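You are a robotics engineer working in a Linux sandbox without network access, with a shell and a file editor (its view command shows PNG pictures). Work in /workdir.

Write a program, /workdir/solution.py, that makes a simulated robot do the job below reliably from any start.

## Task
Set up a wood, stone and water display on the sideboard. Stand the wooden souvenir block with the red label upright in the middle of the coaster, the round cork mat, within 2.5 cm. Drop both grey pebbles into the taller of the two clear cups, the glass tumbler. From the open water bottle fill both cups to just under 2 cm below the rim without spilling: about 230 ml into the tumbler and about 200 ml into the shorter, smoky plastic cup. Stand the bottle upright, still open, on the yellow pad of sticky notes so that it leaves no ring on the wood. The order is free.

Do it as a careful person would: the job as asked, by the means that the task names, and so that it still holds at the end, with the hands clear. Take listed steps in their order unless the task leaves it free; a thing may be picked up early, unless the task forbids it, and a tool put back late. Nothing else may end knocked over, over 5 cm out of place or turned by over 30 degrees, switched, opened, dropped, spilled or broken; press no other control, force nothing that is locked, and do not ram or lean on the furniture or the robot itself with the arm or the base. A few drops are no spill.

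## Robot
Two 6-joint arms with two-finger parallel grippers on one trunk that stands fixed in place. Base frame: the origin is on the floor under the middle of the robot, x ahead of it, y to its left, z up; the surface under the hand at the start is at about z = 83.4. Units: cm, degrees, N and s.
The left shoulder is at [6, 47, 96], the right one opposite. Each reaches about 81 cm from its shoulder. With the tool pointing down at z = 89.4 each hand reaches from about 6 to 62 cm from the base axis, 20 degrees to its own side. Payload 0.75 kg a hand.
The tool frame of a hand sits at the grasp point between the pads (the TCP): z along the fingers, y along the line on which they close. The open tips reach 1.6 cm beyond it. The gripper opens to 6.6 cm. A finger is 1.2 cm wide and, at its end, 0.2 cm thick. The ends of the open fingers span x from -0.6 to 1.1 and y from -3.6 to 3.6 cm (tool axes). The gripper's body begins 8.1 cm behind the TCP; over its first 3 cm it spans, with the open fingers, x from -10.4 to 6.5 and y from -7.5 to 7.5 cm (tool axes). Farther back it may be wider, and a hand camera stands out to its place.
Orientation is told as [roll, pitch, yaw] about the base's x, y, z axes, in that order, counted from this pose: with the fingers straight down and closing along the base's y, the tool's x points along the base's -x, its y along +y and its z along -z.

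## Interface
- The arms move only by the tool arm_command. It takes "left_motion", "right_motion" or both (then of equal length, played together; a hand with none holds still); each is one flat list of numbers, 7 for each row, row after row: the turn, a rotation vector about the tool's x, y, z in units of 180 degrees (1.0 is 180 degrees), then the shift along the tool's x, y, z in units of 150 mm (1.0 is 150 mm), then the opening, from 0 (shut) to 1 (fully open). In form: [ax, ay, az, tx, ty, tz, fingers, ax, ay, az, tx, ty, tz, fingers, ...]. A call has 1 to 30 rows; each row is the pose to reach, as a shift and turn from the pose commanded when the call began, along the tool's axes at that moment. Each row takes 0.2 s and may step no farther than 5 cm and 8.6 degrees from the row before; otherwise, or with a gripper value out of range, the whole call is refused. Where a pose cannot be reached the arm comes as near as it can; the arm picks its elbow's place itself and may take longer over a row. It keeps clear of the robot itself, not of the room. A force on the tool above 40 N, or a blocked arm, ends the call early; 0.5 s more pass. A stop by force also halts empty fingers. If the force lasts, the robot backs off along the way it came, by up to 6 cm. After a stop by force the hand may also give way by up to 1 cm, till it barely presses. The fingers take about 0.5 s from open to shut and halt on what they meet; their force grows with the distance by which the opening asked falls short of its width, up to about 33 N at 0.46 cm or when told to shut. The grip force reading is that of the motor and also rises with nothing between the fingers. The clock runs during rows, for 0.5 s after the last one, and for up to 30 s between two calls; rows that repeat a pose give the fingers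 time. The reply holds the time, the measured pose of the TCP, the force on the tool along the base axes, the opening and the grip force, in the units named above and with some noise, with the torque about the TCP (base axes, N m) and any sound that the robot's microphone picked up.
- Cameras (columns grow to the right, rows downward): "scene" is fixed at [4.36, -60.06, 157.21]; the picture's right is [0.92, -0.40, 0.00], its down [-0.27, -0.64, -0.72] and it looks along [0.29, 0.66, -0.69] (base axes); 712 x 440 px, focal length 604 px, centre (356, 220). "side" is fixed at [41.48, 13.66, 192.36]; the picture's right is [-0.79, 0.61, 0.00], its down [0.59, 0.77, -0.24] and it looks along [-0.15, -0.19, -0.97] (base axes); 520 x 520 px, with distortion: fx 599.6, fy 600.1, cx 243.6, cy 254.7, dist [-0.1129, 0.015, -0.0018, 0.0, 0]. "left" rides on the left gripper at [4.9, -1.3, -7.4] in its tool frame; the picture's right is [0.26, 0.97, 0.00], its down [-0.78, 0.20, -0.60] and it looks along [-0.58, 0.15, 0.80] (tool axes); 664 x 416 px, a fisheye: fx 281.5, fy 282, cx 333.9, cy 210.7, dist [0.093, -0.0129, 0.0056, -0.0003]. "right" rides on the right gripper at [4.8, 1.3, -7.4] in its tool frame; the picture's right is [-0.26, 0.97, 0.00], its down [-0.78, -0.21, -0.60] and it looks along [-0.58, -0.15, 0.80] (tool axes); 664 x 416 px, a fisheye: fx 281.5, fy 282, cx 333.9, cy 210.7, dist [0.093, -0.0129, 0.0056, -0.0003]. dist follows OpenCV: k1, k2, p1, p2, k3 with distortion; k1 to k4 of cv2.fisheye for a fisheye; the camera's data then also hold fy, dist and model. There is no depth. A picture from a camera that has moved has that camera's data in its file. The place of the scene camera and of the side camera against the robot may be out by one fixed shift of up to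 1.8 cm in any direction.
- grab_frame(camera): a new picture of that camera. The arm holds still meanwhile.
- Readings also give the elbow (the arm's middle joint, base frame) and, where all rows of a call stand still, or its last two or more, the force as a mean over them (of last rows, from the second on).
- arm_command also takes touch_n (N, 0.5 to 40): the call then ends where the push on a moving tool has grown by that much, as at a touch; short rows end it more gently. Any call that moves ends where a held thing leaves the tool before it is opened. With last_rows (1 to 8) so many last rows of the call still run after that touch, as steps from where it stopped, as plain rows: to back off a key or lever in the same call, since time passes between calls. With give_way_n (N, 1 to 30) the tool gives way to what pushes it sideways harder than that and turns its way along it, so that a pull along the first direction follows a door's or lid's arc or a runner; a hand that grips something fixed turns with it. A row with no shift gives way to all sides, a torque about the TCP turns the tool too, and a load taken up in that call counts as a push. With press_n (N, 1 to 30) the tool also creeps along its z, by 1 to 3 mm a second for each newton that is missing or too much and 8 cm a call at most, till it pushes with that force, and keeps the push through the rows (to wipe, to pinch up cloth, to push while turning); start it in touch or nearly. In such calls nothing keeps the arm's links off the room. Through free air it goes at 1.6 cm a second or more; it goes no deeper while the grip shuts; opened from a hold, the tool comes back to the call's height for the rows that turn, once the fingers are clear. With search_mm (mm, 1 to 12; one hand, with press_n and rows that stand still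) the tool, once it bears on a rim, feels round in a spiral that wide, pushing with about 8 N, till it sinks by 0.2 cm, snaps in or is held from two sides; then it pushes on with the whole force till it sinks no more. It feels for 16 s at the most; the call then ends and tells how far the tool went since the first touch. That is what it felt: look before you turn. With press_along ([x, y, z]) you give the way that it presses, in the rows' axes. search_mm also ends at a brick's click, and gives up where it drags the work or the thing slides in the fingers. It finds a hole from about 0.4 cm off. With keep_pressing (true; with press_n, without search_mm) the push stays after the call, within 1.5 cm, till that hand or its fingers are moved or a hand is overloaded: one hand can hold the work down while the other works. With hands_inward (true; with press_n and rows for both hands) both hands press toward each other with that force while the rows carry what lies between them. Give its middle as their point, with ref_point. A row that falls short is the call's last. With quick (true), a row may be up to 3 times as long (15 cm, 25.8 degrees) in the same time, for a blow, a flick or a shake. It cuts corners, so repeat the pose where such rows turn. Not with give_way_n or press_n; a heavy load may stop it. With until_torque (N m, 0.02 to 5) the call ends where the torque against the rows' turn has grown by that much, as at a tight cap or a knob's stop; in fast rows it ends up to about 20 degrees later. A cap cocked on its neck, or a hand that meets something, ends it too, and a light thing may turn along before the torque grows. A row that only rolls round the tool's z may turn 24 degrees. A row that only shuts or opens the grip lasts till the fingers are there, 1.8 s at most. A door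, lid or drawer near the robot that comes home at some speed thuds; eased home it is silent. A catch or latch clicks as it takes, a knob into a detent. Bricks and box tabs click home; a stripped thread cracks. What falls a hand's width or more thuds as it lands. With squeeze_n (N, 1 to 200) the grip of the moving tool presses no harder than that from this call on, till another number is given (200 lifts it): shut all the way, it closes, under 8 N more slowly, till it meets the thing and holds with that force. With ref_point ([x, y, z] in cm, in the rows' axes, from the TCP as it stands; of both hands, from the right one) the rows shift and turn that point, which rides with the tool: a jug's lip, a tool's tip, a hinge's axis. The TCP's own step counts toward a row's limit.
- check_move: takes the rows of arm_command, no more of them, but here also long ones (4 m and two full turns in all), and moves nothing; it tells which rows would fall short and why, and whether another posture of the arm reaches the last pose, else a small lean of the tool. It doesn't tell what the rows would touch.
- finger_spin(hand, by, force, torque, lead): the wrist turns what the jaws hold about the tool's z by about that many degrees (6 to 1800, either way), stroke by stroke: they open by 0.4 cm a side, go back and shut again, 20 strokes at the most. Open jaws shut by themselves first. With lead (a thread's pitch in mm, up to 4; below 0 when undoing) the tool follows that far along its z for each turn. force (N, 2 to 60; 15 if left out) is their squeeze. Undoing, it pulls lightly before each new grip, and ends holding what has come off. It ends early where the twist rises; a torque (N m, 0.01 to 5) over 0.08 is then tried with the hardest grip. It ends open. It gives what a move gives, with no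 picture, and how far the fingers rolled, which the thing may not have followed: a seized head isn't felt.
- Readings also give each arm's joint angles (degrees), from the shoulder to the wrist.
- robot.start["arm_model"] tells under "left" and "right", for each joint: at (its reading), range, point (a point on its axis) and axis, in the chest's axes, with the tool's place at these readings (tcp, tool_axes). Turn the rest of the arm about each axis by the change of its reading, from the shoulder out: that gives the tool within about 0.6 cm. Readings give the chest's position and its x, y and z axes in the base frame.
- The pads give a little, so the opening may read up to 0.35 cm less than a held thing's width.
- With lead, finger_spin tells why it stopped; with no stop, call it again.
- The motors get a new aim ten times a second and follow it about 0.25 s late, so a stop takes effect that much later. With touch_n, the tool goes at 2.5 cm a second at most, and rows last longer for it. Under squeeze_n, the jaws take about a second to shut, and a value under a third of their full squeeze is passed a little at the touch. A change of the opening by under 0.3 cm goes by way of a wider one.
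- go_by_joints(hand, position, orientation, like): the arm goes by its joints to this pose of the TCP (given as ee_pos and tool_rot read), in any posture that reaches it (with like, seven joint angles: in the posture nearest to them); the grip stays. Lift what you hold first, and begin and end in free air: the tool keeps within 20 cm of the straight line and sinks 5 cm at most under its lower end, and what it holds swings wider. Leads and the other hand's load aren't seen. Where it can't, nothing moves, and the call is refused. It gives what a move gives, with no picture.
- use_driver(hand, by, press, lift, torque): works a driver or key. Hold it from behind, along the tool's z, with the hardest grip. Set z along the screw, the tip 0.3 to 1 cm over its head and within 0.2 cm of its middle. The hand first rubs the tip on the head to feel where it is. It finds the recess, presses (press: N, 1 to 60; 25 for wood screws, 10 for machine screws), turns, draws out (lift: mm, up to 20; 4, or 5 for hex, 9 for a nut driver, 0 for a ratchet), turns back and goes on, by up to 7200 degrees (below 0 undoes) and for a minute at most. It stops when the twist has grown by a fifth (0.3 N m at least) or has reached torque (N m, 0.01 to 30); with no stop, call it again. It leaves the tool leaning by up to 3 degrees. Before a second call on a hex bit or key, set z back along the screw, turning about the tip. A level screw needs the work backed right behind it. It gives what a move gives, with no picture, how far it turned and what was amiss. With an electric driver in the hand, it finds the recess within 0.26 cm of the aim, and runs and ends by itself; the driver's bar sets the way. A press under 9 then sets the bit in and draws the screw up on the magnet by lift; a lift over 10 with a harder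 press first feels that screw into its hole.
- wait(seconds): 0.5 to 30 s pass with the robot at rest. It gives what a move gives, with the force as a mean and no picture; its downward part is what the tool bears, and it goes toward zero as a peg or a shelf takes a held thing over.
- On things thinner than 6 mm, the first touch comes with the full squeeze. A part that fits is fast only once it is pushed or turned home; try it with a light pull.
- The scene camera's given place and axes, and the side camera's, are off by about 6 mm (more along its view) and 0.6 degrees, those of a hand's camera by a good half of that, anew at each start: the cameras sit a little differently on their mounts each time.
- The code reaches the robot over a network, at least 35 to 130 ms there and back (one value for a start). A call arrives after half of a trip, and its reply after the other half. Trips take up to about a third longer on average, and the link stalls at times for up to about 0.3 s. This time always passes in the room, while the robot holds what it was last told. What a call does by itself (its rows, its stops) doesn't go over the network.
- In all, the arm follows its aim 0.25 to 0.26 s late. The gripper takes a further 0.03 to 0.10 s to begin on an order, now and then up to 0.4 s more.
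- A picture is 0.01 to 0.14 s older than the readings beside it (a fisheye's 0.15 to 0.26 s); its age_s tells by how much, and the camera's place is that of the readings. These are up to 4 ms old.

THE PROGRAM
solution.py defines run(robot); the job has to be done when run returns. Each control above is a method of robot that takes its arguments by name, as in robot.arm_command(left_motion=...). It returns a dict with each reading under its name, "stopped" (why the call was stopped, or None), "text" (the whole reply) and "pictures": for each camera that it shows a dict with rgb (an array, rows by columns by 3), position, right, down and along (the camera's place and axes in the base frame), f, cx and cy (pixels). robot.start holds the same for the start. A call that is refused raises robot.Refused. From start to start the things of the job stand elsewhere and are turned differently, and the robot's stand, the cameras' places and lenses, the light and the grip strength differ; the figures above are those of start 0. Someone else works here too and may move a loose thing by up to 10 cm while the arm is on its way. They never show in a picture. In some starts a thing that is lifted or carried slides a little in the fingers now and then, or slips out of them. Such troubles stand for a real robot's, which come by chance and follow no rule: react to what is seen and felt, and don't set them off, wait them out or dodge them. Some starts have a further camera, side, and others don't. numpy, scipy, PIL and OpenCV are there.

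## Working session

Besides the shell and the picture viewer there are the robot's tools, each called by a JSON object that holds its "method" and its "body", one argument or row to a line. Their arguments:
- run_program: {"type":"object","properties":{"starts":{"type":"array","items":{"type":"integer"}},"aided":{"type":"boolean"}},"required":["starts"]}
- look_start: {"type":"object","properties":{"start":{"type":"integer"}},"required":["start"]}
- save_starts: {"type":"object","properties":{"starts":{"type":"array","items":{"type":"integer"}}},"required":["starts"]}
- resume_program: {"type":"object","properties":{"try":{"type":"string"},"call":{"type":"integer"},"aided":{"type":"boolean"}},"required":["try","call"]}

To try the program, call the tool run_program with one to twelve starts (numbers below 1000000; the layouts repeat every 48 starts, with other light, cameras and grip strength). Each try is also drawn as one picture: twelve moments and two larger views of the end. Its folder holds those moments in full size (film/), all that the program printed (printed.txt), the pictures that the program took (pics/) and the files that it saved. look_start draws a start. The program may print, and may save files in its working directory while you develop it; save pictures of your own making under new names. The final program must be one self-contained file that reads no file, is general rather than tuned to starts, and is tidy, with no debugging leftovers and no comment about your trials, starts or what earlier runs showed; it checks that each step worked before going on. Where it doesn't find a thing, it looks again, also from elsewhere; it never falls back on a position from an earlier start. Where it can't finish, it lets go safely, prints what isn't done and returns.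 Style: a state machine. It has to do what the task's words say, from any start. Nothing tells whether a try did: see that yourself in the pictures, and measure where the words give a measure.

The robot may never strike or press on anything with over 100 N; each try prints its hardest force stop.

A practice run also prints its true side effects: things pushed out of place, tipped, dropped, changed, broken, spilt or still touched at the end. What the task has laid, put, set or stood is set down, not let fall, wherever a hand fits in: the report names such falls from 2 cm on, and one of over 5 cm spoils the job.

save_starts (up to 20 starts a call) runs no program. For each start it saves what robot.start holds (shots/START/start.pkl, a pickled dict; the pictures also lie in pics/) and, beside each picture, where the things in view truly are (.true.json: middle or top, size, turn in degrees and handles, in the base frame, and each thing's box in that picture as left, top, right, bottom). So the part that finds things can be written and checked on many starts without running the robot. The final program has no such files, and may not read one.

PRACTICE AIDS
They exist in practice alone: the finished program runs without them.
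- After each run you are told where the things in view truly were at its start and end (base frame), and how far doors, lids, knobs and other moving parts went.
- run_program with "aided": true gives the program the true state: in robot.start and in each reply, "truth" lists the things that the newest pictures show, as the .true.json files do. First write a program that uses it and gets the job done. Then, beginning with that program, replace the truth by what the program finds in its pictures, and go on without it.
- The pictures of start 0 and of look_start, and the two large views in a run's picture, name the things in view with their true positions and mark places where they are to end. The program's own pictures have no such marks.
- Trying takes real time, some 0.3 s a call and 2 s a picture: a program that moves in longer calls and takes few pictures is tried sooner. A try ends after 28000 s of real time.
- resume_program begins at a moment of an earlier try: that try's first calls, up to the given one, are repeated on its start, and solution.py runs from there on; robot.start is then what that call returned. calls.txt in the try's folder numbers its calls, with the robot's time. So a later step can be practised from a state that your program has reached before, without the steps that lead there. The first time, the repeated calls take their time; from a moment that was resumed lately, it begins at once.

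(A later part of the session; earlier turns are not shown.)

```bash
cd /workdir; cat src/10_view.py; grep -v "TEXT None" runs/012_start110/dev.txt | cut -c1-170 | grep -v "level v" | sed -n '28,100p'
```

```text
# ---------------------------------------------------------------- pictures

def sample(image, uv):
    """Bilinear samples of an image at pixels of any array shape; zero outside."""
    flat = np.asarray(uv, np.float32).reshape(-1, 2)
    count = len(flat)
    flat = np.concatenate([flat, np.zeros((-count % 1024, 2), np.float32)]).reshape(-1, 1024, 2)
    out = cv2.remap(image, flat, None, cv2.INTER_LINEAR)
    return out.reshape((-1,) + image.shape[2:])[:count].reshape(np.shape(uv)[:-1] + image.shape[2:])


class Camera:
    """A hand's fisheye camera at a place, with its axes as the columns of a matrix."""

    def __init__(self, picture):
        self.place = np.array(picture["position"], float)
        self.axes = turn(turn_of(np.array([picture[k] for k in ("right", "down", "along")], float).T))
        self.focal = np.array([picture["f"], picture.get("fy", picture["f"])], float)
        self.centre = np.array([picture["cx"], picture["cy"]], float)
        self.dist = [float(k) for k in picture["dist"][:4]]
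        self.size = picture["rgb"].shape[:2]

    def posed(self, place, axes):
        other = copy.copy(self)
        other.place, other.axes = place, axes
        return other

    def _stretch(self, angle):
        k, a2 = self.dist, angle * angle
        return 1 + a2 * (k[0] + a2 * (k[1] + a2 * (k[2] + a2 * k[3])))

    def pixels(self, points):
        local = (np.asarray(points) - self.place) @ self.axes
        radius = np.hypot(local[..., 0], local[..., 1]) + 1e-9
        angle = np.minimum(np.arctan2(radius, local[..., 2]), 1.6)
        return local[..., :2] * (angle * self._stretch(angle) / radius)[..., None] * self.focal + self.centre

    def rays(self, uv):
        m = (np.asarray(uv, float) - self.centre) / self.focal
        radius = np.hypot(m[..., 0], m[..., 1]) + 1e-9
        angle = radius
        for _ in range(8):
            angle = radius / self._stretch(angle)
        return np.concatenate([m * (np.sin(angle) / radius)[..., None], np.cos(angle)[..., None]], -1) @ self.axes.T

    def ground(self, uv, height=0.0):
        """Where pixels meet the level plane at a height over the sideboard."""
        ray = self.rays(uv)
        return self.place + ray * ((TABLE + height - self.place[2]) / np.minimum(ray[..., 2], -1e-3))[..., None]

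    def carried(self, place, axes):
        """This camera, given in a tool's frame, with the tool at a pose."""
        return self.posed(place + axes @ self.place, axes @ self.axes)

    def outline(self, points, tangents):
        """Pixels and picture normals of points on curves."""
        uv = self.pixels(points)
        along = unit(self.pixels(points + 0.05 * tangents) - uv)
        return uv, np.stack([-along[..., 1], along[..., 0]], -1)


def log_colours(rgb):
    """The picture's logarithm, whose differences hardly depend on the light."""
    return np.log(rgb.astype(np.float32) + 14.0)


def edge_tensor(log):
    """Products of the colour gradients, with the grey ones counting most."""
    log = cv2.GaussianBlur(log, (0, 0), 0.7)
    grey = log.mean(2, keepdims=True)
    log = grey + 0.6 * (log - grey)
    gx, gy = cv2.Scharr(log, -1, 1, 0, scale=1 / 32), cv2.Scharr(log, -1, 0, 1, scale=1 / 32)
    return np.dstack([(gx * gx).mean(2), (gx * gy).mean(2), (gy * gy).mean(2)])


def edge_strength(tensor, uv, normals):
    """How fast the picture changes along the normals."""
    t = sample(tensor, uv)
    nx, ny = normals[..., 0], normals[..., 1]
    return np.sqrt(np.maximum(t[..., 0] * nx * nx + 2 * t[..., 1] * nx * ny + t[..., 2] * ny * ny, 0))


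def edge_field(tensor, spread, floor):
    """The edges' directions as doubled-angle vectors of length up to one."""
    t = cv2.GaussianBlur(tensor, (0, 0), spread)
    energy = t[..., 0] + t[..., 2] + floor ** 2
    return np.dstack([(t[..., 0] - t[..., 2]) / energy, 2 * t[..., 1] / energy])


def edge_agreement(field, uv, normals):
    """From -1 to 1: how well the picture's edges run along an outline. Texture gives about 0."""
    f = sample(field, uv)
    nx, ny = normals[..., 0], normals[..., 1]
    return f[..., 0] * (nx * nx - ny * ny) + f[..., 1] * 2 * nx * ny


def grid(*axes):
    return np.stack(np.meshgrid(*axes, indexing="ij"), -1).reshape(-1, len(axes))


def span(reach, step):
    count = int(round(reach / step))
    return np.arange(-count, count + 1) * step


# A finger's corners in tool axes; y counts from its pad.
FINGER_EDGES = (
    [(2.14, 2.04, -3.64), (0.82, 0.15, 1.92)],
    [(0.82, 0.0, 1.92), (0.17, -0.1, 1.39), (-2.44, 0.61, -5.05)],
    [(-1.6, 0.66, -5.33), (0.41, 0.06, -0.21), (1.15, 0.5, -4.2), (1.9, 0.64, -4.95)],
    [(1.8, 0.64, -5.42), (-1.6, 0.66, -5.33)],
)
FINGER_SOLIDS = (
    [(0.82, 0.0, 1.92), (0.82, 0.2, 1.92), (0.17, -0.1, 1.39), (2.14, 2.04, -3.64), (1.83, 0.62, -3.49),
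     (-2.44, 0.61, -5.05), (-2.4, 0.61, -5.6), (-2.4, 2.4, -5.6)],
    [(x, y, z) for y in (0.62, 2.5) for x, z in
     ((1.9, -3.55), (2.5, -4.1), (2.72, -4.8), (2.55, -5.4), (2.0, -5.75), (-1.7, -5.75))],
    [(x, y, z) for y in (0.62, 2.5) for x in (-1.7, 2.0) for z in (-5.7, -8.0)],
)


def at_opening(points, side, opening):
    return (np.asarray(points, float) + [-0.05, opening / 2, -0.22]) * [1, side, 1]


def finger_mask(mount, opening, margin):
    """Where a hand's camera sees past its own fingers and inside the lens's circle."""
    mask = np.zeros(mount.size, np.uint8)
    cv2.circle(mask, tuple(int(c) for c in mount.centre), 338, 1, -1)
    for side in (-1, 1):
        for solid in FINGER_SOLIDS:
            corners = at_opening(solid, side, opening)
            share = np.linspace(0, 1, 7)[:, None, None, None]
            chords = (corners[:, None] * share + corners[None] * (1 - share)).reshape(-1, 3)
            cv2.fillConvexPoly(mask, cv2.convexHull(np.round(mount.pixels(chords)).astype(np.int32)), 0)
    mask[:2] = mask[-2:] = mask[:, :2] = mask[:, -2:] = 0
    return cv2.erode(mask, cv2.getStructuringElement(cv2.MORPH_ELLIPSE, (2 * margin + 1,) * 2))


def calibrate_mount(mount, rgb):
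    """The camera's true place on the hand, from where it shows the open fingers."""
    tensor = edge_tensor(log_colours(rgb))
    points, tangents = joined(*[polyline(at_opening(edge, side, FULL_OPENING), 0.25)
                                for edge in FINGER_EDGES for side in (-1, 1)])
    field = edge_field(tensor, 2.5, 0.02)
    shifts = grid(*[span(0.72, 0.08)] * 3)
    _, normals = mount.outline(points, tangents)
    best = shifts[np.argmax(edge_agreement(field, mount.pixels(points - shifts[:, None]), normals).mean(1))]
    for step in (0.03, 0.01):
        shifts = best + grid(*[span(4 * step, step)] * 3)
        strength = edge_strength(tensor, mount.pixels(points - shifts[:, None]), normals)
        best = shifts[np.argmax(np.sqrt(strength).mean(1))]
    return mount.posed(mount.place + best, mount.axes)


 96 132.9    release right err [0.13 0.15 0.  ] 0.2deg F [2. 3. 2.] w 3.02
 97 135.2 == check_pebble pebble 1
 99 135.9    spot tumbler v18 right range 22 scores [0.61 0.61 0.15] at [ 30.48 -24.72  83.11] by [-0.03  0.02 -0.29] yaw 0 tilt 0.1
 99 135.9    inside v18 1
 99 135.9 == pick_pebble pebble 2
 99 135.9    choice grasp the pebble cost 0.7 [142.5  80.    0. ] q [  15.   -4.  121.    8.   69. -131.]
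103 142.1    spot pebble 2 v19 right range 18 scores [0.26 0.4  0.16] at [ 32.27 -36.4   83.54] by [ 0.57 -0.05  0.14] yaw 0 tilt 0.0
112 150.9    touch_down right err [-0.    0.07  0.1 ] 0.3deg F [-3. -0. 17.] w 4.71 above [-0.    0.07 -0.26]
114 154.1    grasp right err [-0.18 -0.18  0.07] 0.4deg F [-5. -5. 17.] w 2.50
116 157.1 == drop_pebble pebble 2
116 157.1    choice reach into the tumbler cost 0.1 [-180.   90.] q [  43.   -5.  107.    0.   77. -137.]
119 160.9    spot tumbler v20 right range 24 scores [0.61 0.62 0.13] at [ 30.66 -24.73  83.36] by [ 0.15  0.01 -0.04] yaw 0 tilt 0.8
123 167.2    release right err [0.06 0.04 0.09] 0.2deg F [2. 2. 2.] w 3.50
124 169.4 == check_pebble pebble 2
126 170.2    spot tumbler v21 right range 23 scores [0.54 0.6  0.19] at [ 30.59 -24.76  82.91] by [-0.07 -0.03 -0.49] yaw 0 tilt 0.7
126 170.2    inside v21 1
126 170.2    choice look for the pebble 2 cost 4.6 [-75.  50.  55.] q [ 70. -21. 110.   4.  51.  -6.]
130 177.0    choice look for the pebble 2 cost 4.6 [75. 40. 49.] q [ -72.  -10.  122.   26.  110. -147.]
133 183.2    choice look for the pebble 2 cost 4.8 [-45.  40.  49.] q [111.  10.  99. -54.  60.  90.]
136 186.5    refind pebble 2 [22, 23, 24]  0.32[ 38.3 -35.1   0. ] 0.27[ 34.6 -29.1   0. ] 0.25[ 36.5 -30.3   0. ]; -> [ 38.31 -35.08   0.  ] truth None
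136 186.5 !! Trouble: the pebble fell beside the tumbler.
136 186.5 == recover pebble 2
136 186.5 == pick_pebble pebble 2
136 186.5    choice grasp the pebble cost 7.3 [60. 90.  0.] q [ 21.   3. 112.   0.  65. -39.]
141 199.1    spot pebble 2 v25 right range 18 scores [0.12 0.11 0.26] NONE
141 199.1 !! Trouble: the pebble 2 is not where it was.
141 199.1 == recover pebble 2
143 203.0    choice look for the pebble 2 cost 0.2 [45. 70. 30.] q [  0. -32. 128.  15.  71. -48.]
146 205.4    choice look for the pebble 2 cost 0.8 [-45.  70.  30.] q [ 51.  -6. 105. -20.  83.  99.]
149 210.6    refind pebble 2 [26, 27]  0.30[ 28.4 -43.    0. ]; -> [ 28.41 -43.03   0.  ] truth None
149 210.6 == pick_pebble pebble 2
149 210.6    choice grasp the pebble cost 0.3 [-90.  90.   0.] q [  9. -19. 135.  -0.  64.  99.]
153 215.3    spot pebble 2 v28 right range 17 scores [0.14 0.09 0.15] NONE
153 215.3 !! Trouble: the pebble 2 is not where it was.
153 215.3 == recover pebble 2
155 219.3    choice look for the pebble 2 cost 0.2 [-67.5  70.   30. ] q [ 52. -17. 116. -17.  91. 120.]
158 221.9    choice look for the pebble 2 cost 0.6 [-142.5   70.    30. ] q [ 21.   8.  88.  -6. 103. 163.]
161 226.3    refind pebble 2 [29, 30]  0.31[ 19.9 -36.    0. ] 0.27[ 16.6 -38.4   0. ] 0.27[ 29.8 -54.4   0. ]; -> [ 19.86 -35.98   0.  ] truth None
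161 226.3 == pick_pebble pebble 2
161 226.3    choice grasp the pebble cost 0.3 [-120.   90.    0.] q [ 38. -31. 144.  -0.  67. 158.]
165 231.2    spot pebble 2 v31 right range 18 scores [0.1  0.26 0.17] NONE
165 231.2 !! Trouble: the pebble 2 is not where it was.
165 231.2 == recover pebble 2
167 235.6    choice look for the pebble 2 cost 0.2 [-97.5  70.   30. ] q [ 59.  -4. 103.  -8.  99. 156.]
170 238.3    choice look for the pebble 2 cost 0.4 [-7.5 70.  30. ] q [104. -41. 133. -19.  96. 111.]
173 243.2    refind pebble 2 [32, 33]  0.26[ 30.1 -41.8   0. ] 0.25[ 21.1 -30.3   0. ] 0.22[  9.4 -38.1   0. ]; -> [ 30.06 -41.83   0.  ] truth None
173 243.2 == pick_pebble pebble 2
173 243.2    choice grasp the pebble cost 0.5 [-105.   90.    0.] q [ 11. -16. 132.  -0.  64. 116.]
177 250.0    spot pebble 2 v34 right range 18 scores [-0.02  0.25  0.2 ] NONE
177 250.0 !! Trouble: the pebble 2 is not where it was.
177 250.0 == recover pebble 2
178 252.6 == pick_bottle tumbler
178 252.6    choice grasp the bottle cost 0.0 -1.05 q [ 30.  29. 110. -83.  83. 138.]
182 259.4    spot bottle v35 right range 21 scores [0.27 0.55 0.4 ] at [ 51.01 -45.2   83.36] by [ 1.01 -0.9  -0.04] yaw -0 tilt 0.4
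189 266.4    spot bottle v36 right range 15 scores [0.5  0.48 0.22] at [ 50.7  -45.17  83.3 ] by [-0.31  0.03 -0.1 ] yaw -0 tilt 0.7
195 275.5    grasp right err [0.01 0.16 0.06] 0.6deg F [-1. -2.  5.] w 5.61
198 279.7 == aim_bottle tumbler
200 280.5    held v37 [0.27 0.34 0.27 0.19] change [0. 0. 0.] [0. 0. 0.] tilt 1.1 w 5.54
200 280.5    choice pour into the tumbler cost 1.3 [37.5 78.   1.2] q [   1.    7.  135.   53.   98. -104.]
200 280.5    choice watch the tumbler cost 0.5 [-75.  52.  22.] q [70. 39. 52.  4. 51. -6.]
203 288.1    spot tumbler v38 left range 25 scores [0.59 0.59 0.16] at [ 30.68 -24.9   83.45] by [ 0.02 -0.17  0.05] yaw 0 tilt 0.2
209 307.6    held v39 [0.16 0.23 0.16 0.08] change [0. 0. 0.] [0. 0. 0.] tilt 44.3 w 5.55
211 308.7    spot tumbler v40 left range 25 scores [0.55 0.55 0.19] at [ 30.66 -24.92  83.44] by [-0.02 -0.02  0.04] yaw 0 tilt 0.2
211 308.7 == pour tumbler
255 340.7 == check_level tumbler
258 345.2 == aim_bottle cup
260 346.0    held v50 [0.07 0.23 0.12 0.08] change [0. 0. 0.] [0. 0. 0.] tilt 46.4 w 5.55
260 346.0    choice pour into the cup cost 1.1 [105.  -78.    1.2] q [  30.    8.  134. -160.   38.  122.]
260 346.0    choice watch the cup cost 0.6 [-45.  52.  26.] q [ 65.  35.  58. -16.  52.  26.]
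263 350.5    spot cup v51 left range 27 scores [0.47 0.49 0.2 ] at [ 46.51 -17.4   83.7 ] by [-0.19  0.2   0.3 ] yaw 0 tilt 0.2
269 366.7    held v52 [0.11 0.21 0.16 0.11] change [0. 0. 0.] [0. 0. 0.] tilt 45.0 w 5.52
271 367.9    spot cup v53 left range 27 scores [0.46 0.48 0.21] at [ 46.45 -17.36  83.75] by [-0.07  0.04  0.35] yaw 0 tilt 0.1
271 367.9 == pour cup
```

```bash
cd /workdir; ls; wc -l src/*.py dev/*.py | tail -60
```

```text
build.sh
dev
pics
runs
shots
solution.py
src
start0
v
   174 src/50_plan.py
    97 src/55_scene.py
   271 src/60_hand.py
   145 src/70_choose.py
   123 src/80_water.py
   412 src/90_job.py
    74 dev/base.py
    35 dev/cam.py
    28 dev/e1.py
    18 dev/e2.py
    34 dev/e3.py
    15 dev/e4.py
    53 dev/gt.py
    25 dev/kin.py
    17 dev/layouts.py
    79 dev/lib.py
    16 dev/mont.py
    13 dev/show.py
    34 dev/t1.py
    12 dev/t10.py
    24 dev/t11.py
    14 dev/t12.py
     7 dev/t13.py
    15 dev/t14.py
    10 dev/t15.py
    24 dev/t16.py
     8 dev/t17.py
    14 dev/t18.py
    29 dev/t19.py
    15 dev/t2.py
    15 dev/t20.py
     8 dev/t21.py
     8 dev/t22.py
    17 dev/t23.py
    11 dev/t24.py
    20 dev/t25.py
     9 dev/t26.py
    25 dev/t27.py
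    12 dev/t28.py
    21 dev/t29.py
    27 dev/t3.py
    10 dev/t30.py
    10 dev/t31.py
    28 dev/t32.py
    15 dev/t33.py
    20 dev/t34.py
    20 dev/t35.py
    10 dev/t36.py
    14 dev/t37.py
    14 dev/t38.py
    18 dev/t4.py
     8 dev/t40.py
    14 dev/t5.py
    12 dev/t6.py
     8 dev/t7.py
    45 dev/t8.py
     6 dev/t9.py
    12 dev/tl.py
   107 dev/wrap.py
  2987 total
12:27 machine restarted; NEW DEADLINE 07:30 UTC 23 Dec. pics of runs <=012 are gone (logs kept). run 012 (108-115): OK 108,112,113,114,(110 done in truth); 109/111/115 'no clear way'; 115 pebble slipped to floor
```

```bash
cd /workdir; cat src/00_head.py src/10_view.py src/20_arm.py src/30_calib.py
```

```text
"""Set up the wood, stone and water display on the sideboard.

All lengths are in cm and all places in the robot's base frame.
"""
import copy
import itertools

import cv2
import numpy as np
from scipy.optimize import least_squares, minimize
from scipy.spatial.transform import Rotation

TABLE = 83.4
UP = np.array([0.0, 0.0, 1.0])
TOOL_DOWN = np.diag([-1.0, 1.0, -1.0])
FULL_OPENING = 6.6


# ---------------------------------------------------------------- geometry

def unit(v):
    v = np.asarray(v, float)
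    return v / (np.linalg.norm(v, axis=-1, keepdims=True) + 1e-12)


def turn(rotvec):
    """Rotation matrices of rotation vectors (radians)."""
    return Rotation.from_rotvec(np.array(rotvec, float)).as_matrix()


def turn_of(matrix):
    """Rotation vectors (radians) of rotation matrices."""
    return Rotation.from_matrix(matrix).as_rotvec()


def heading_vector(degrees):
    return np.array([np.cos(np.radians(degrees)), np.sin(np.radians(degrees)), 0.0])


def heading_of(v):
    return float(np.degrees(np.arctan2(v[1], v[0])))


def tilt_of(axes):
    return float(np.degrees(np.arccos(min(axes[2, 2], 1.0))))


def tool_axes(heading, dip, roll=0.0):
    """Axes of a tool that points to a heading, dips below the level and is rolled about itself."""
    angles = np.stack(np.broadcast_arrays(heading, 90.0 + np.asarray(dip), roll), -1)
    return Rotation.from_euler("ZYZ", angles, degrees=True).as_matrix()


def on_table(xy, height=0.0):
    return np.array([xy[0], xy[1], TABLE + height])


def flat_distance(a, b):
    return float(np.hypot(a[0] - b[0], a[1] - b[1]))


def polyline(corners, spacing, closed=False):
    """Points and tangents along the straight pieces between corners."""
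    corners = np.asarray(corners, float)
    if closed:
        corners = np.vstack([corners, corners[:1]])
    points, tangents = [], []
    for a, b in zip(corners[:-1], corners[1:]):
        count = max(2, int(round(np.linalg.norm(b - a) / spacing)))
        points.append(a + (b - a) * ((np.arange(count) + 0.5) / count)[:, None])
        tangents.append(np.tile(unit(b - a), (count, 1)))
    return np.vstack(points), np.vstack(tangents)


def circle(radius, height, count):
    """Points and tangents of a level circle round the z axis."""
    a = (np.arange(count) + 0.5) * 2 * np.pi / count
    return (np.c_[radius * np.cos(a), radius * np.sin(a), np.full(count, float(height))],
            np.c_[-np.sin(a), np.cos(a), np.zeros(count)])


def joined(*parts):
    return tuple(np.concatenate(column, axis=-2) for column in zip(*parts))


# ---------------------------------------------------------------- pictures

def sample(image, uv):
    """Bilinear samples of an image at pixels of any array shape; zero outside."""
    flat = np.asarray(uv, np.float32).reshape(-1, 2)
    count = len(flat)
    flat = np.concatenate([flat, np.zeros((-count % 1024, 2), np.float32)]).reshape(-1, 1024, 2)
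    out = cv2.remap(image, flat, None, cv2.INTER_LINEAR)
    return out.reshape((-1,) + image.shape[2:])[:count].reshape(np.shape(uv)[:-1] + image.shape[2:])


class Camera:
    """A hand's fisheye camera at a place, with its axes as the columns of a matrix."""

    def __init__(self, picture):
        self.place = np.array(picture["position"], float)
        self.axes = turn(turn_of(np.array([picture[k] for k in ("right", "down", "along")], float).T))
        self.focal = np.array([picture["f"], picture.get("fy", picture["f"])], float)
        self.centre = np.array([picture["cx"], picture["cy"]], float)
        self.dist = [float(k) for k in picture["dist"][:4]]
        self.size = picture["rgb"].shape[:2]

    def posed(self, place, axes):
        other = copy.copy(self)
        other.place, other.axes = place, axes
        return other

    def _stretch(self, angle):
        k, a2 = self.dist, angle * angle
        return 1 + a2 * (k[0] + a2 * (k[1] + a2 * (k[2] + a2 * k[3])))

    def pixels(self, points):
        local = (np.asarray(points) - self.place) @ self.axes
        radius = np.hypot(local[..., 0], local[..., 1]) + 1e-9
        angle = np.minimum(np.arctan2(radius, local[..., 2]), 1.6)
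        return local[..., :2] * (angle * self._stretch(angle) / radius)[..., None] * self.focal + self.centre

    def rays(self, uv):
        m = (np.asarray(uv, float) - self.centre) / self.focal
        radius = np.hypot(m[..., 0], m[..., 1]) + 1e-9
        angle = radius
        for _ in range(8):
            angle = radius / self._stretch(angle)
        return np.concatenate([m * (np.sin(angle) / radius)[..., None], np.cos(angle)[..., None]], -1) @ self.axes.T

    def ground(self, uv, height=0.0):
        """Where pixels meet the level plane at a height over the sideboard."""
        ray = self.rays(uv)
        return self.place + ray * ((TABLE + height - self.place[2]) / np.minimum(ray[..., 2], -1e-3))[..., None]

    def carried(self, place, axes):
        """This camera, given in a tool's frame, with the tool at a pose."""
        return self.posed(place + axes @ self.place, axes @ self.axes)

    def outline(self, points, tangents):
        """Pixels and picture normals of points on curves."""
        uv = self.pixels(points)
        along = unit(self.pixels(points + 0.05 * tangents) - uv)
        return uv, np.stack([-along[..., 1], along[..., 0]], -1)


def log_colours(rgb):
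    """The picture's logarithm, whose differences hardly depend on the light."""
    return np.log(rgb.astype(np.float32) + 14.0)


def edge_tensor(log):
    """Products of the colour gradients, with the grey ones counting most."""
    log = cv2.GaussianBlur(log, (0, 0), 0.7)
    grey = log.mean(2, keepdims=True)
    log = grey + 0.6 * (log - grey)
    gx, gy = cv2.Scharr(log, -1, 1, 0, scale=1 / 32), cv2.Scharr(log, -1, 0, 1, scale=1 / 32)
    return np.dstack([(gx * gx).mean(2), (gx * gy).mean(2), (gy * gy).mean(2)])


def edge_strength(tensor, uv, normals):
    """How fast the picture changes along the normals."""
    t = sample(tensor, uv)
    nx, ny = normals[..., 0], normals[..., 1]
    return np.sqrt(np.maximum(t[..., 0] * nx * nx + 2 * t[..., 1] * nx * ny + t[..., 2] * ny * ny, 0))


def edge_field(tensor, spread, floor):
    """The edges' directions as doubled-angle vectors of length up to one."""
    t = cv2.GaussianBlur(tensor, (0, 0), spread)
    energy = t[..., 0] + t[..., 2] + floor ** 2
    return np.dstack([(t[..., 0] - t[..., 2]) / energy, 2 * t[..., 1] / energy])


def edge_agreement(field, uv, normals):
    """From -1 to 1: how well the picture's edges run along an outline. Texture gives about 0."""
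    f = sample(field, uv)
    nx, ny = normals[..., 0], normals[..., 1]
    return f[..., 0] * (nx * nx - ny * ny) + f[..., 1] * 2 * nx * ny


def grid(*axes):
    return np.stack(np.meshgrid(*axes, indexing="ij"), -1).reshape(-1, len(axes))


def span(reach, step):
    count = int(round(reach / step))
    return np.arange(-count, count + 1) * step


# A finger's corners in tool axes; y counts from its pad.
FINGER_EDGES = (
    [(2.14, 2.04, -3.64), (0.82, 0.15, 1.92)],
    [(0.82, 0.0, 1.92), (0.17, -0.1, 1.39), (-2.44, 0.61, -5.05)],
    [(-1.6, 0.66, -5.33), (0.41, 0.06, -0.21), (1.15, 0.5, -4.2), (1.9, 0.64, -4.95)],
    [(1.8, 0.64, -5.42), (-1.6, 0.66, -5.33)],
)
FINGER_SOLIDS = (
    [(0.82, 0.0, 1.92), (0.82, 0.2, 1.92), (0.17, -0.1, 1.39), (2.14, 2.04, -3.64), (1.83, 0.62, -3.49),
     (-2.44, 0.61, -5.05), (-2.4, 0.61, -5.6), (-2.4, 2.4, -5.6)],
    [(x, y, z) for y in (0.62, 2.5) for x, z in
     ((1.9, -3.55), (2.5, -4.1), (2.72, -4.8), (2.55, -5.4), (2.0, -5.75), (-1.7, -5.75))],
    [(x, y, z) for y in (0.62, 2.5) for x in (-1.7, 2.0) for z in (-5.7, -8.0)],
)


def at_opening(points, side, opening):
    return (np.asarray(points, float) + [-0.05, opening / 2, -0.22]) * [1, side, 1]


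def finger_mask(mount, opening, margin):
    """Where a hand's camera sees past its own fingers and inside the lens's circle."""
    mask = np.zeros(mount.size, np.uint8)
    cv2.circle(mask, tuple(int(c) for c in mount.centre), 338, 1, -1)
    for side in (-1, 1):
        for solid in FINGER_SOLIDS:
            corners = at_opening(solid, side, opening)
            share = np.linspace(0, 1, 7)[:, None, None, None]
            chords = (corners[:, None] * share + corners[None] * (1 - share)).reshape(-1, 3)
            cv2.fillConvexPoly(mask, cv2.convexHull(np.round(mount.pixels(chords)).astype(np.int32)), 0)
    mask[:2] = mask[-2:] = mask[:, :2] = mask[:, -2:] = 0
    return cv2.erode(mask, cv2.getStructuringElement(cv2.MORPH_ELLIPSE, (2 * margin + 1,) * 2))


def calibrate_mount(mount, rgb):
    """The camera's true place on the hand, from where it shows the open fingers."""
    tensor = edge_tensor(log_colours(rgb))
    points, tangents = joined(*[polyline(at_opening(edge, side, FULL_OPENING), 0.25)
                                for edge in FINGER_EDGES for side in (-1, 1)])
    field = edge_field(tensor, 2.5, 0.02)
    shifts = grid(*[span(0.72, 0.08)] * 3)
    _, normals = mount.outline(points, tangents)
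    best = shifts[np.argmax(edge_agreement(field, mount.pixels(points - shifts[:, None]), normals).mean(1))]
    for step in (0.03, 0.01):
        shifts = best + grid(*[span(4 * step, step)] * 3)
        strength = edge_strength(tensor, mount.pixels(points - shifts[:, None]), normals)
        best = shifts[np.argmax(np.sqrt(strength).mean(1))]
    return mount.posed(mount.place + best, mount.axes)


# ---------------------------------------------------------------- the arms' kinematics

JOINT_RANGES = np.radians([[-175, 175], [-104, 70], [2, 178], [-175, 175], [-105, 126], [-175, 175]])
UPPER_ARM, ELBOW_OFFSET, FOREARM, WRIST_TO_TCP = 30.0, 5.95, 30.0, 19.97
SHOULDERS = {"left": np.array([6.0, 47.0, 96.0]), "right": np.array([6.0, -47.0, 96.0])}
JOINT_SIGNS = {"left": np.array([-1, 1, 1, -1, 1, -1]), "right": np.ones(6)}


def about(axis, angles):
    """Rotation matrices about the base's y (1) or z (2) axis, for angles of any array shape."""
    a, b = (axis + 1) % 3, (axis + 2) % 3
    matrix = np.zeros(np.shape(angles) + (3, 3))
    matrix[..., axis, axis] = 1
    matrix[..., a, a] = matrix[..., b, b] = np.cos(angles)
    matrix[..., b, a] = np.sin(angles)
    matrix[..., a, b] = -np.sin(angles)
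    return matrix


def forward(side, joints):
    """The TCP, the tool's axes and the elbow for joint angles."""
    q = np.moveaxis(joints * JOINT_SIGNS[side], -1, 0)
    upper = about(2, q[0]) @ about(1, q[1])
    elbow = SHOULDERS[side] + upper @ [ELBOW_OFFSET, 0, UPPER_ARM]
    fore = upper @ about(1, q[2])
    axes = fore @ about(2, q[3]) @ about(1, q[4]) @ about(2, q[5])
    return elbow + FOREARM * fore[..., 2] + WRIST_TO_TCP * axes[..., 2], axes, elbow


def inverse(side, place, axes, bend):
    """Joint angles for tool poses with the wrist bent one way (1) or the other (-1), and the degrees they spare."""
    wrist = place - WRIST_TO_TCP * axes[..., 2] - SHOULDERS[side]
    upper, lean = np.hypot(ELBOW_OFFSET, UPPER_ARM), np.arctan2(ELBOW_OFFSET, UPPER_ARM)
    cosine = ((wrist ** 2).sum(-1) - upper ** 2 - FOREARM ** 2) / (2 * upper * FOREARM)
    knee = np.arccos(np.clip(cosine, -1, 1))
    q1 = np.arctan2(wrist[..., 1], wrist[..., 0])
    q2 = (np.arctan2(np.hypot(wrist[..., 0], wrist[..., 1]), wrist[..., 2]) - lean
          - np.arctan2(FOREARM * np.sin(knee), upper + FOREARM * np.cos(knee)))
    hand = np.swapaxes(about(2, q1) @ about(1, q2 + knee + lean), -1, -2) @ axes
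    joints = np.stack([q1, q2, knee + lean, np.arctan2(bend * hand[..., 1, 2], bend * hand[..., 0, 2]),
                       bend * np.arccos(np.clip(hand[..., 2, 2], -1, 1)),
                       np.arctan2(bend * hand[..., 2, 1], -bend * hand[..., 2, 0])], -1) * JOINT_SIGNS[side]
    spare = np.minimum(joints - JOINT_RANGES[:, 0], JOINT_RANGES[:, 1] - joints).min(-1)
    spare = np.minimum(spare, np.minimum(np.abs(joints[..., 4]) - 0.15, knee - 0.3))
    return joints, np.degrees(spare)
# ---------------------------------------------------------------- views and the arms' calibration

class View:
    """A picture of a hand's camera, with the joint angles at which it was taken."""

    def __init__(self, side, joints, mount, rgb, mask):
        self.side, self.joints, self.mount, self.rgb, self.mask = side, joints, mount, rgb, mask
        self.tensor = edge_tensor(log_colours(rgb)) * mask[..., None]
        self.colours = cv2.GaussianBlur(log_colours(rgb), (0, 0), 1.2)
        grey = cv2.GaussianBlur(log_colours(rgb.mean(2)), (0, 0), 0.6)
        self.grey = np.clip((grey - np.log(14.0)) * 86, 0, 255).astype(np.uint8)
        self.fields = {}
        self.locate(np.zeros(6))

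    def locate(self, offsets):
        self.tcp, self.tool, _ = forward(self.side, self.joints + offsets)
        self.camera = self.mount.carried(self.tcp, self.tool)

    def field(self, spread):
        if spread not in self.fields:
            self.fields[spread] = edge_field(self.tensor, spread, 0.012) * self.mask[..., None]
        return self.fields[spread]

    def shows(self, uv):
        return sample(self.mask, uv) > 0

    def within(self, origin, axes):
        """This view as if a frame at this pose lay on the sideboard at x = y = 0."""
        other = copy.copy(self)
        other.camera = self.camera.posed(TABLE * UP + (self.camera.place - origin) @ axes, axes.T @ self.camera.axes)
        return other

    def hiding(self, name, origin, axes):
        """This view without the part that a thing at a pose covers."""
        other = copy.copy(self)
        other.mask = self.mask.copy()
        for x, y, half_x, half_y, radius, bottom, top in SOLIDS[name]:
            corners = np.array(level_corners(half_x, half_y, 0))[:, None] + dots(radius + 0.3, 0) + [x, y, 0]
            skin = corners.reshape(-1, 1, 3) + np.linspace(max(bottom, 0), top, 6)[:, None] * UP
            cv2.fillConvexPoly(other.mask, cv2.convexHull(self.camera.pixels(origin + skin.reshape(-1, 3) @ axes.T).astype(np.int32)), 0)
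        return other

    def features(self):
        """Rays in the camera's axes and descriptors of the picture's distinct spots."""
        sift = cv2.SIFT_create(1500, 3, 0.015, 10)
        spots, looks = sift.detectAndCompute(self.grey, cv2.erode(self.mask, None, iterations=2))
        if len(spots) < 2:
            return np.zeros((2, 3)), np.zeros((2, 128))
        rays = self.camera.rays([spot.pt for spot in spots]) @ self.camera.axes
        return rays, np.sqrt(looks / looks.sum(1, keepdims=True))


def ray_gaps(place_a, rays_a, place_b, rays_b):
    """The angle by which two cameras' rays miss each other."""
    base = unit(place_b - place_a)
    levers = np.sqrt((np.cross(rays_a, base) ** 2 + np.cross(rays_b, base) ** 2).sum(-1))
    return (np.cross(rays_a, rays_b) * base).sum(-1) / (levers + 1e-9)


def matched_rays(views):
    """Spots that two views share: the views' numbers and the rays in their cameras' axes."""
    features, found = [view.features() for view in views], []
    for i, j in itertools.combinations(range(len(views)), 2):
        a, b = views[i].camera, views[j].camera
        if not 4 < np.linalg.norm(a.place - b.place) < 36:
            continue
        unlike = np.sqrt(np.maximum(2 - 2 * features[i][1] @ features[j][1].T, 0))
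        partner, nearest = unlike.argmin(1), np.partition(unlike, 1, axis=1)
        good = (nearest[:, 0] < 0.8 * nearest[:, 1]) & (unlike.argmin(0)[partner] == np.arange(len(partner)))
        rays_a, rays_b = features[i][0][good], features[j][0][partner[good]]
        world_a, world_b = rays_a @ a.axes.T, rays_b @ b.axes.T
        good = (np.abs(ray_gaps(a.place, world_a, b.place, world_b)) < 0.1) & ((rays_a * rays_b).sum(1) < 0.998)
        found.append((np.full(good.sum(), i), np.full(good.sum(), j), rays_a[good], rays_b[good]))
    return [np.concatenate(column) for column in zip(*found)]


def calibrate_arms(views):
    """Each arm's true joint angles less its readings, from the spots that its views share. Places the views too."""
    first, second, rays_a, rays_b = matched_rays(views)
    offset_doubt = np.radians([1.0, 1.0, 1.0, 2.0, 2.0, 2.5])
    nudge_doubt = np.r_[np.radians([0.4] * 3), [0.2] * 3]
    sides = np.array([view.side for view in views])
    joints = np.array([view.joints for view in views])
    mount_places = np.array([view.mount.place for view in views])
    mount_axes = np.array([view.mount.axes for view in views])

    def cameras(x):
        tcp, tool = np.zeros((len(views), 3)), np.zeros((len(views), 3, 3))
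        for side, offsets in zip(SHOULDERS, x[:12].reshape(2, 6) * offset_doubt):
            tcp[sides == side], tool[sides == side], _ = forward(side, joints[sides == side] + offsets)
        nudges = x[12:].reshape(-1, 6) * nudge_doubt
        tool = turn(nudges[:, :3]) @ tool
        return tcp + nudges[:, 3:] + np.einsum("nij,nj->ni", tool, mount_places), tool @ mount_axes

    def misfit(x, noise):
        places, axes = cameras(x)
        gaps = ray_gaps(places[first], np.einsum("nij,nj->ni", axes[first], rays_a),
                        places[second], np.einsum("nij,nj->ni", axes[second], rays_b)) / noise
        return np.r_[0.7 * gaps / np.sqrt(1 + gaps ** 2 / 4), x]

    x = np.zeros(12 + 6 * len(views))
    for noise in (0.02, 0.008, 0.003, 0.002):
        x = least_squares(misfit, x, args=(noise,), max_nfev=12).x
    offsets = dict(zip(SHOULDERS, x[:12].reshape(2, 6) * offset_doubt))
    for view, place, axes in zip(views, *cameras(x)):
        view.locate(offsets[view.side])
        view.camera = view.camera.posed(place, axes)
    return offsets
```

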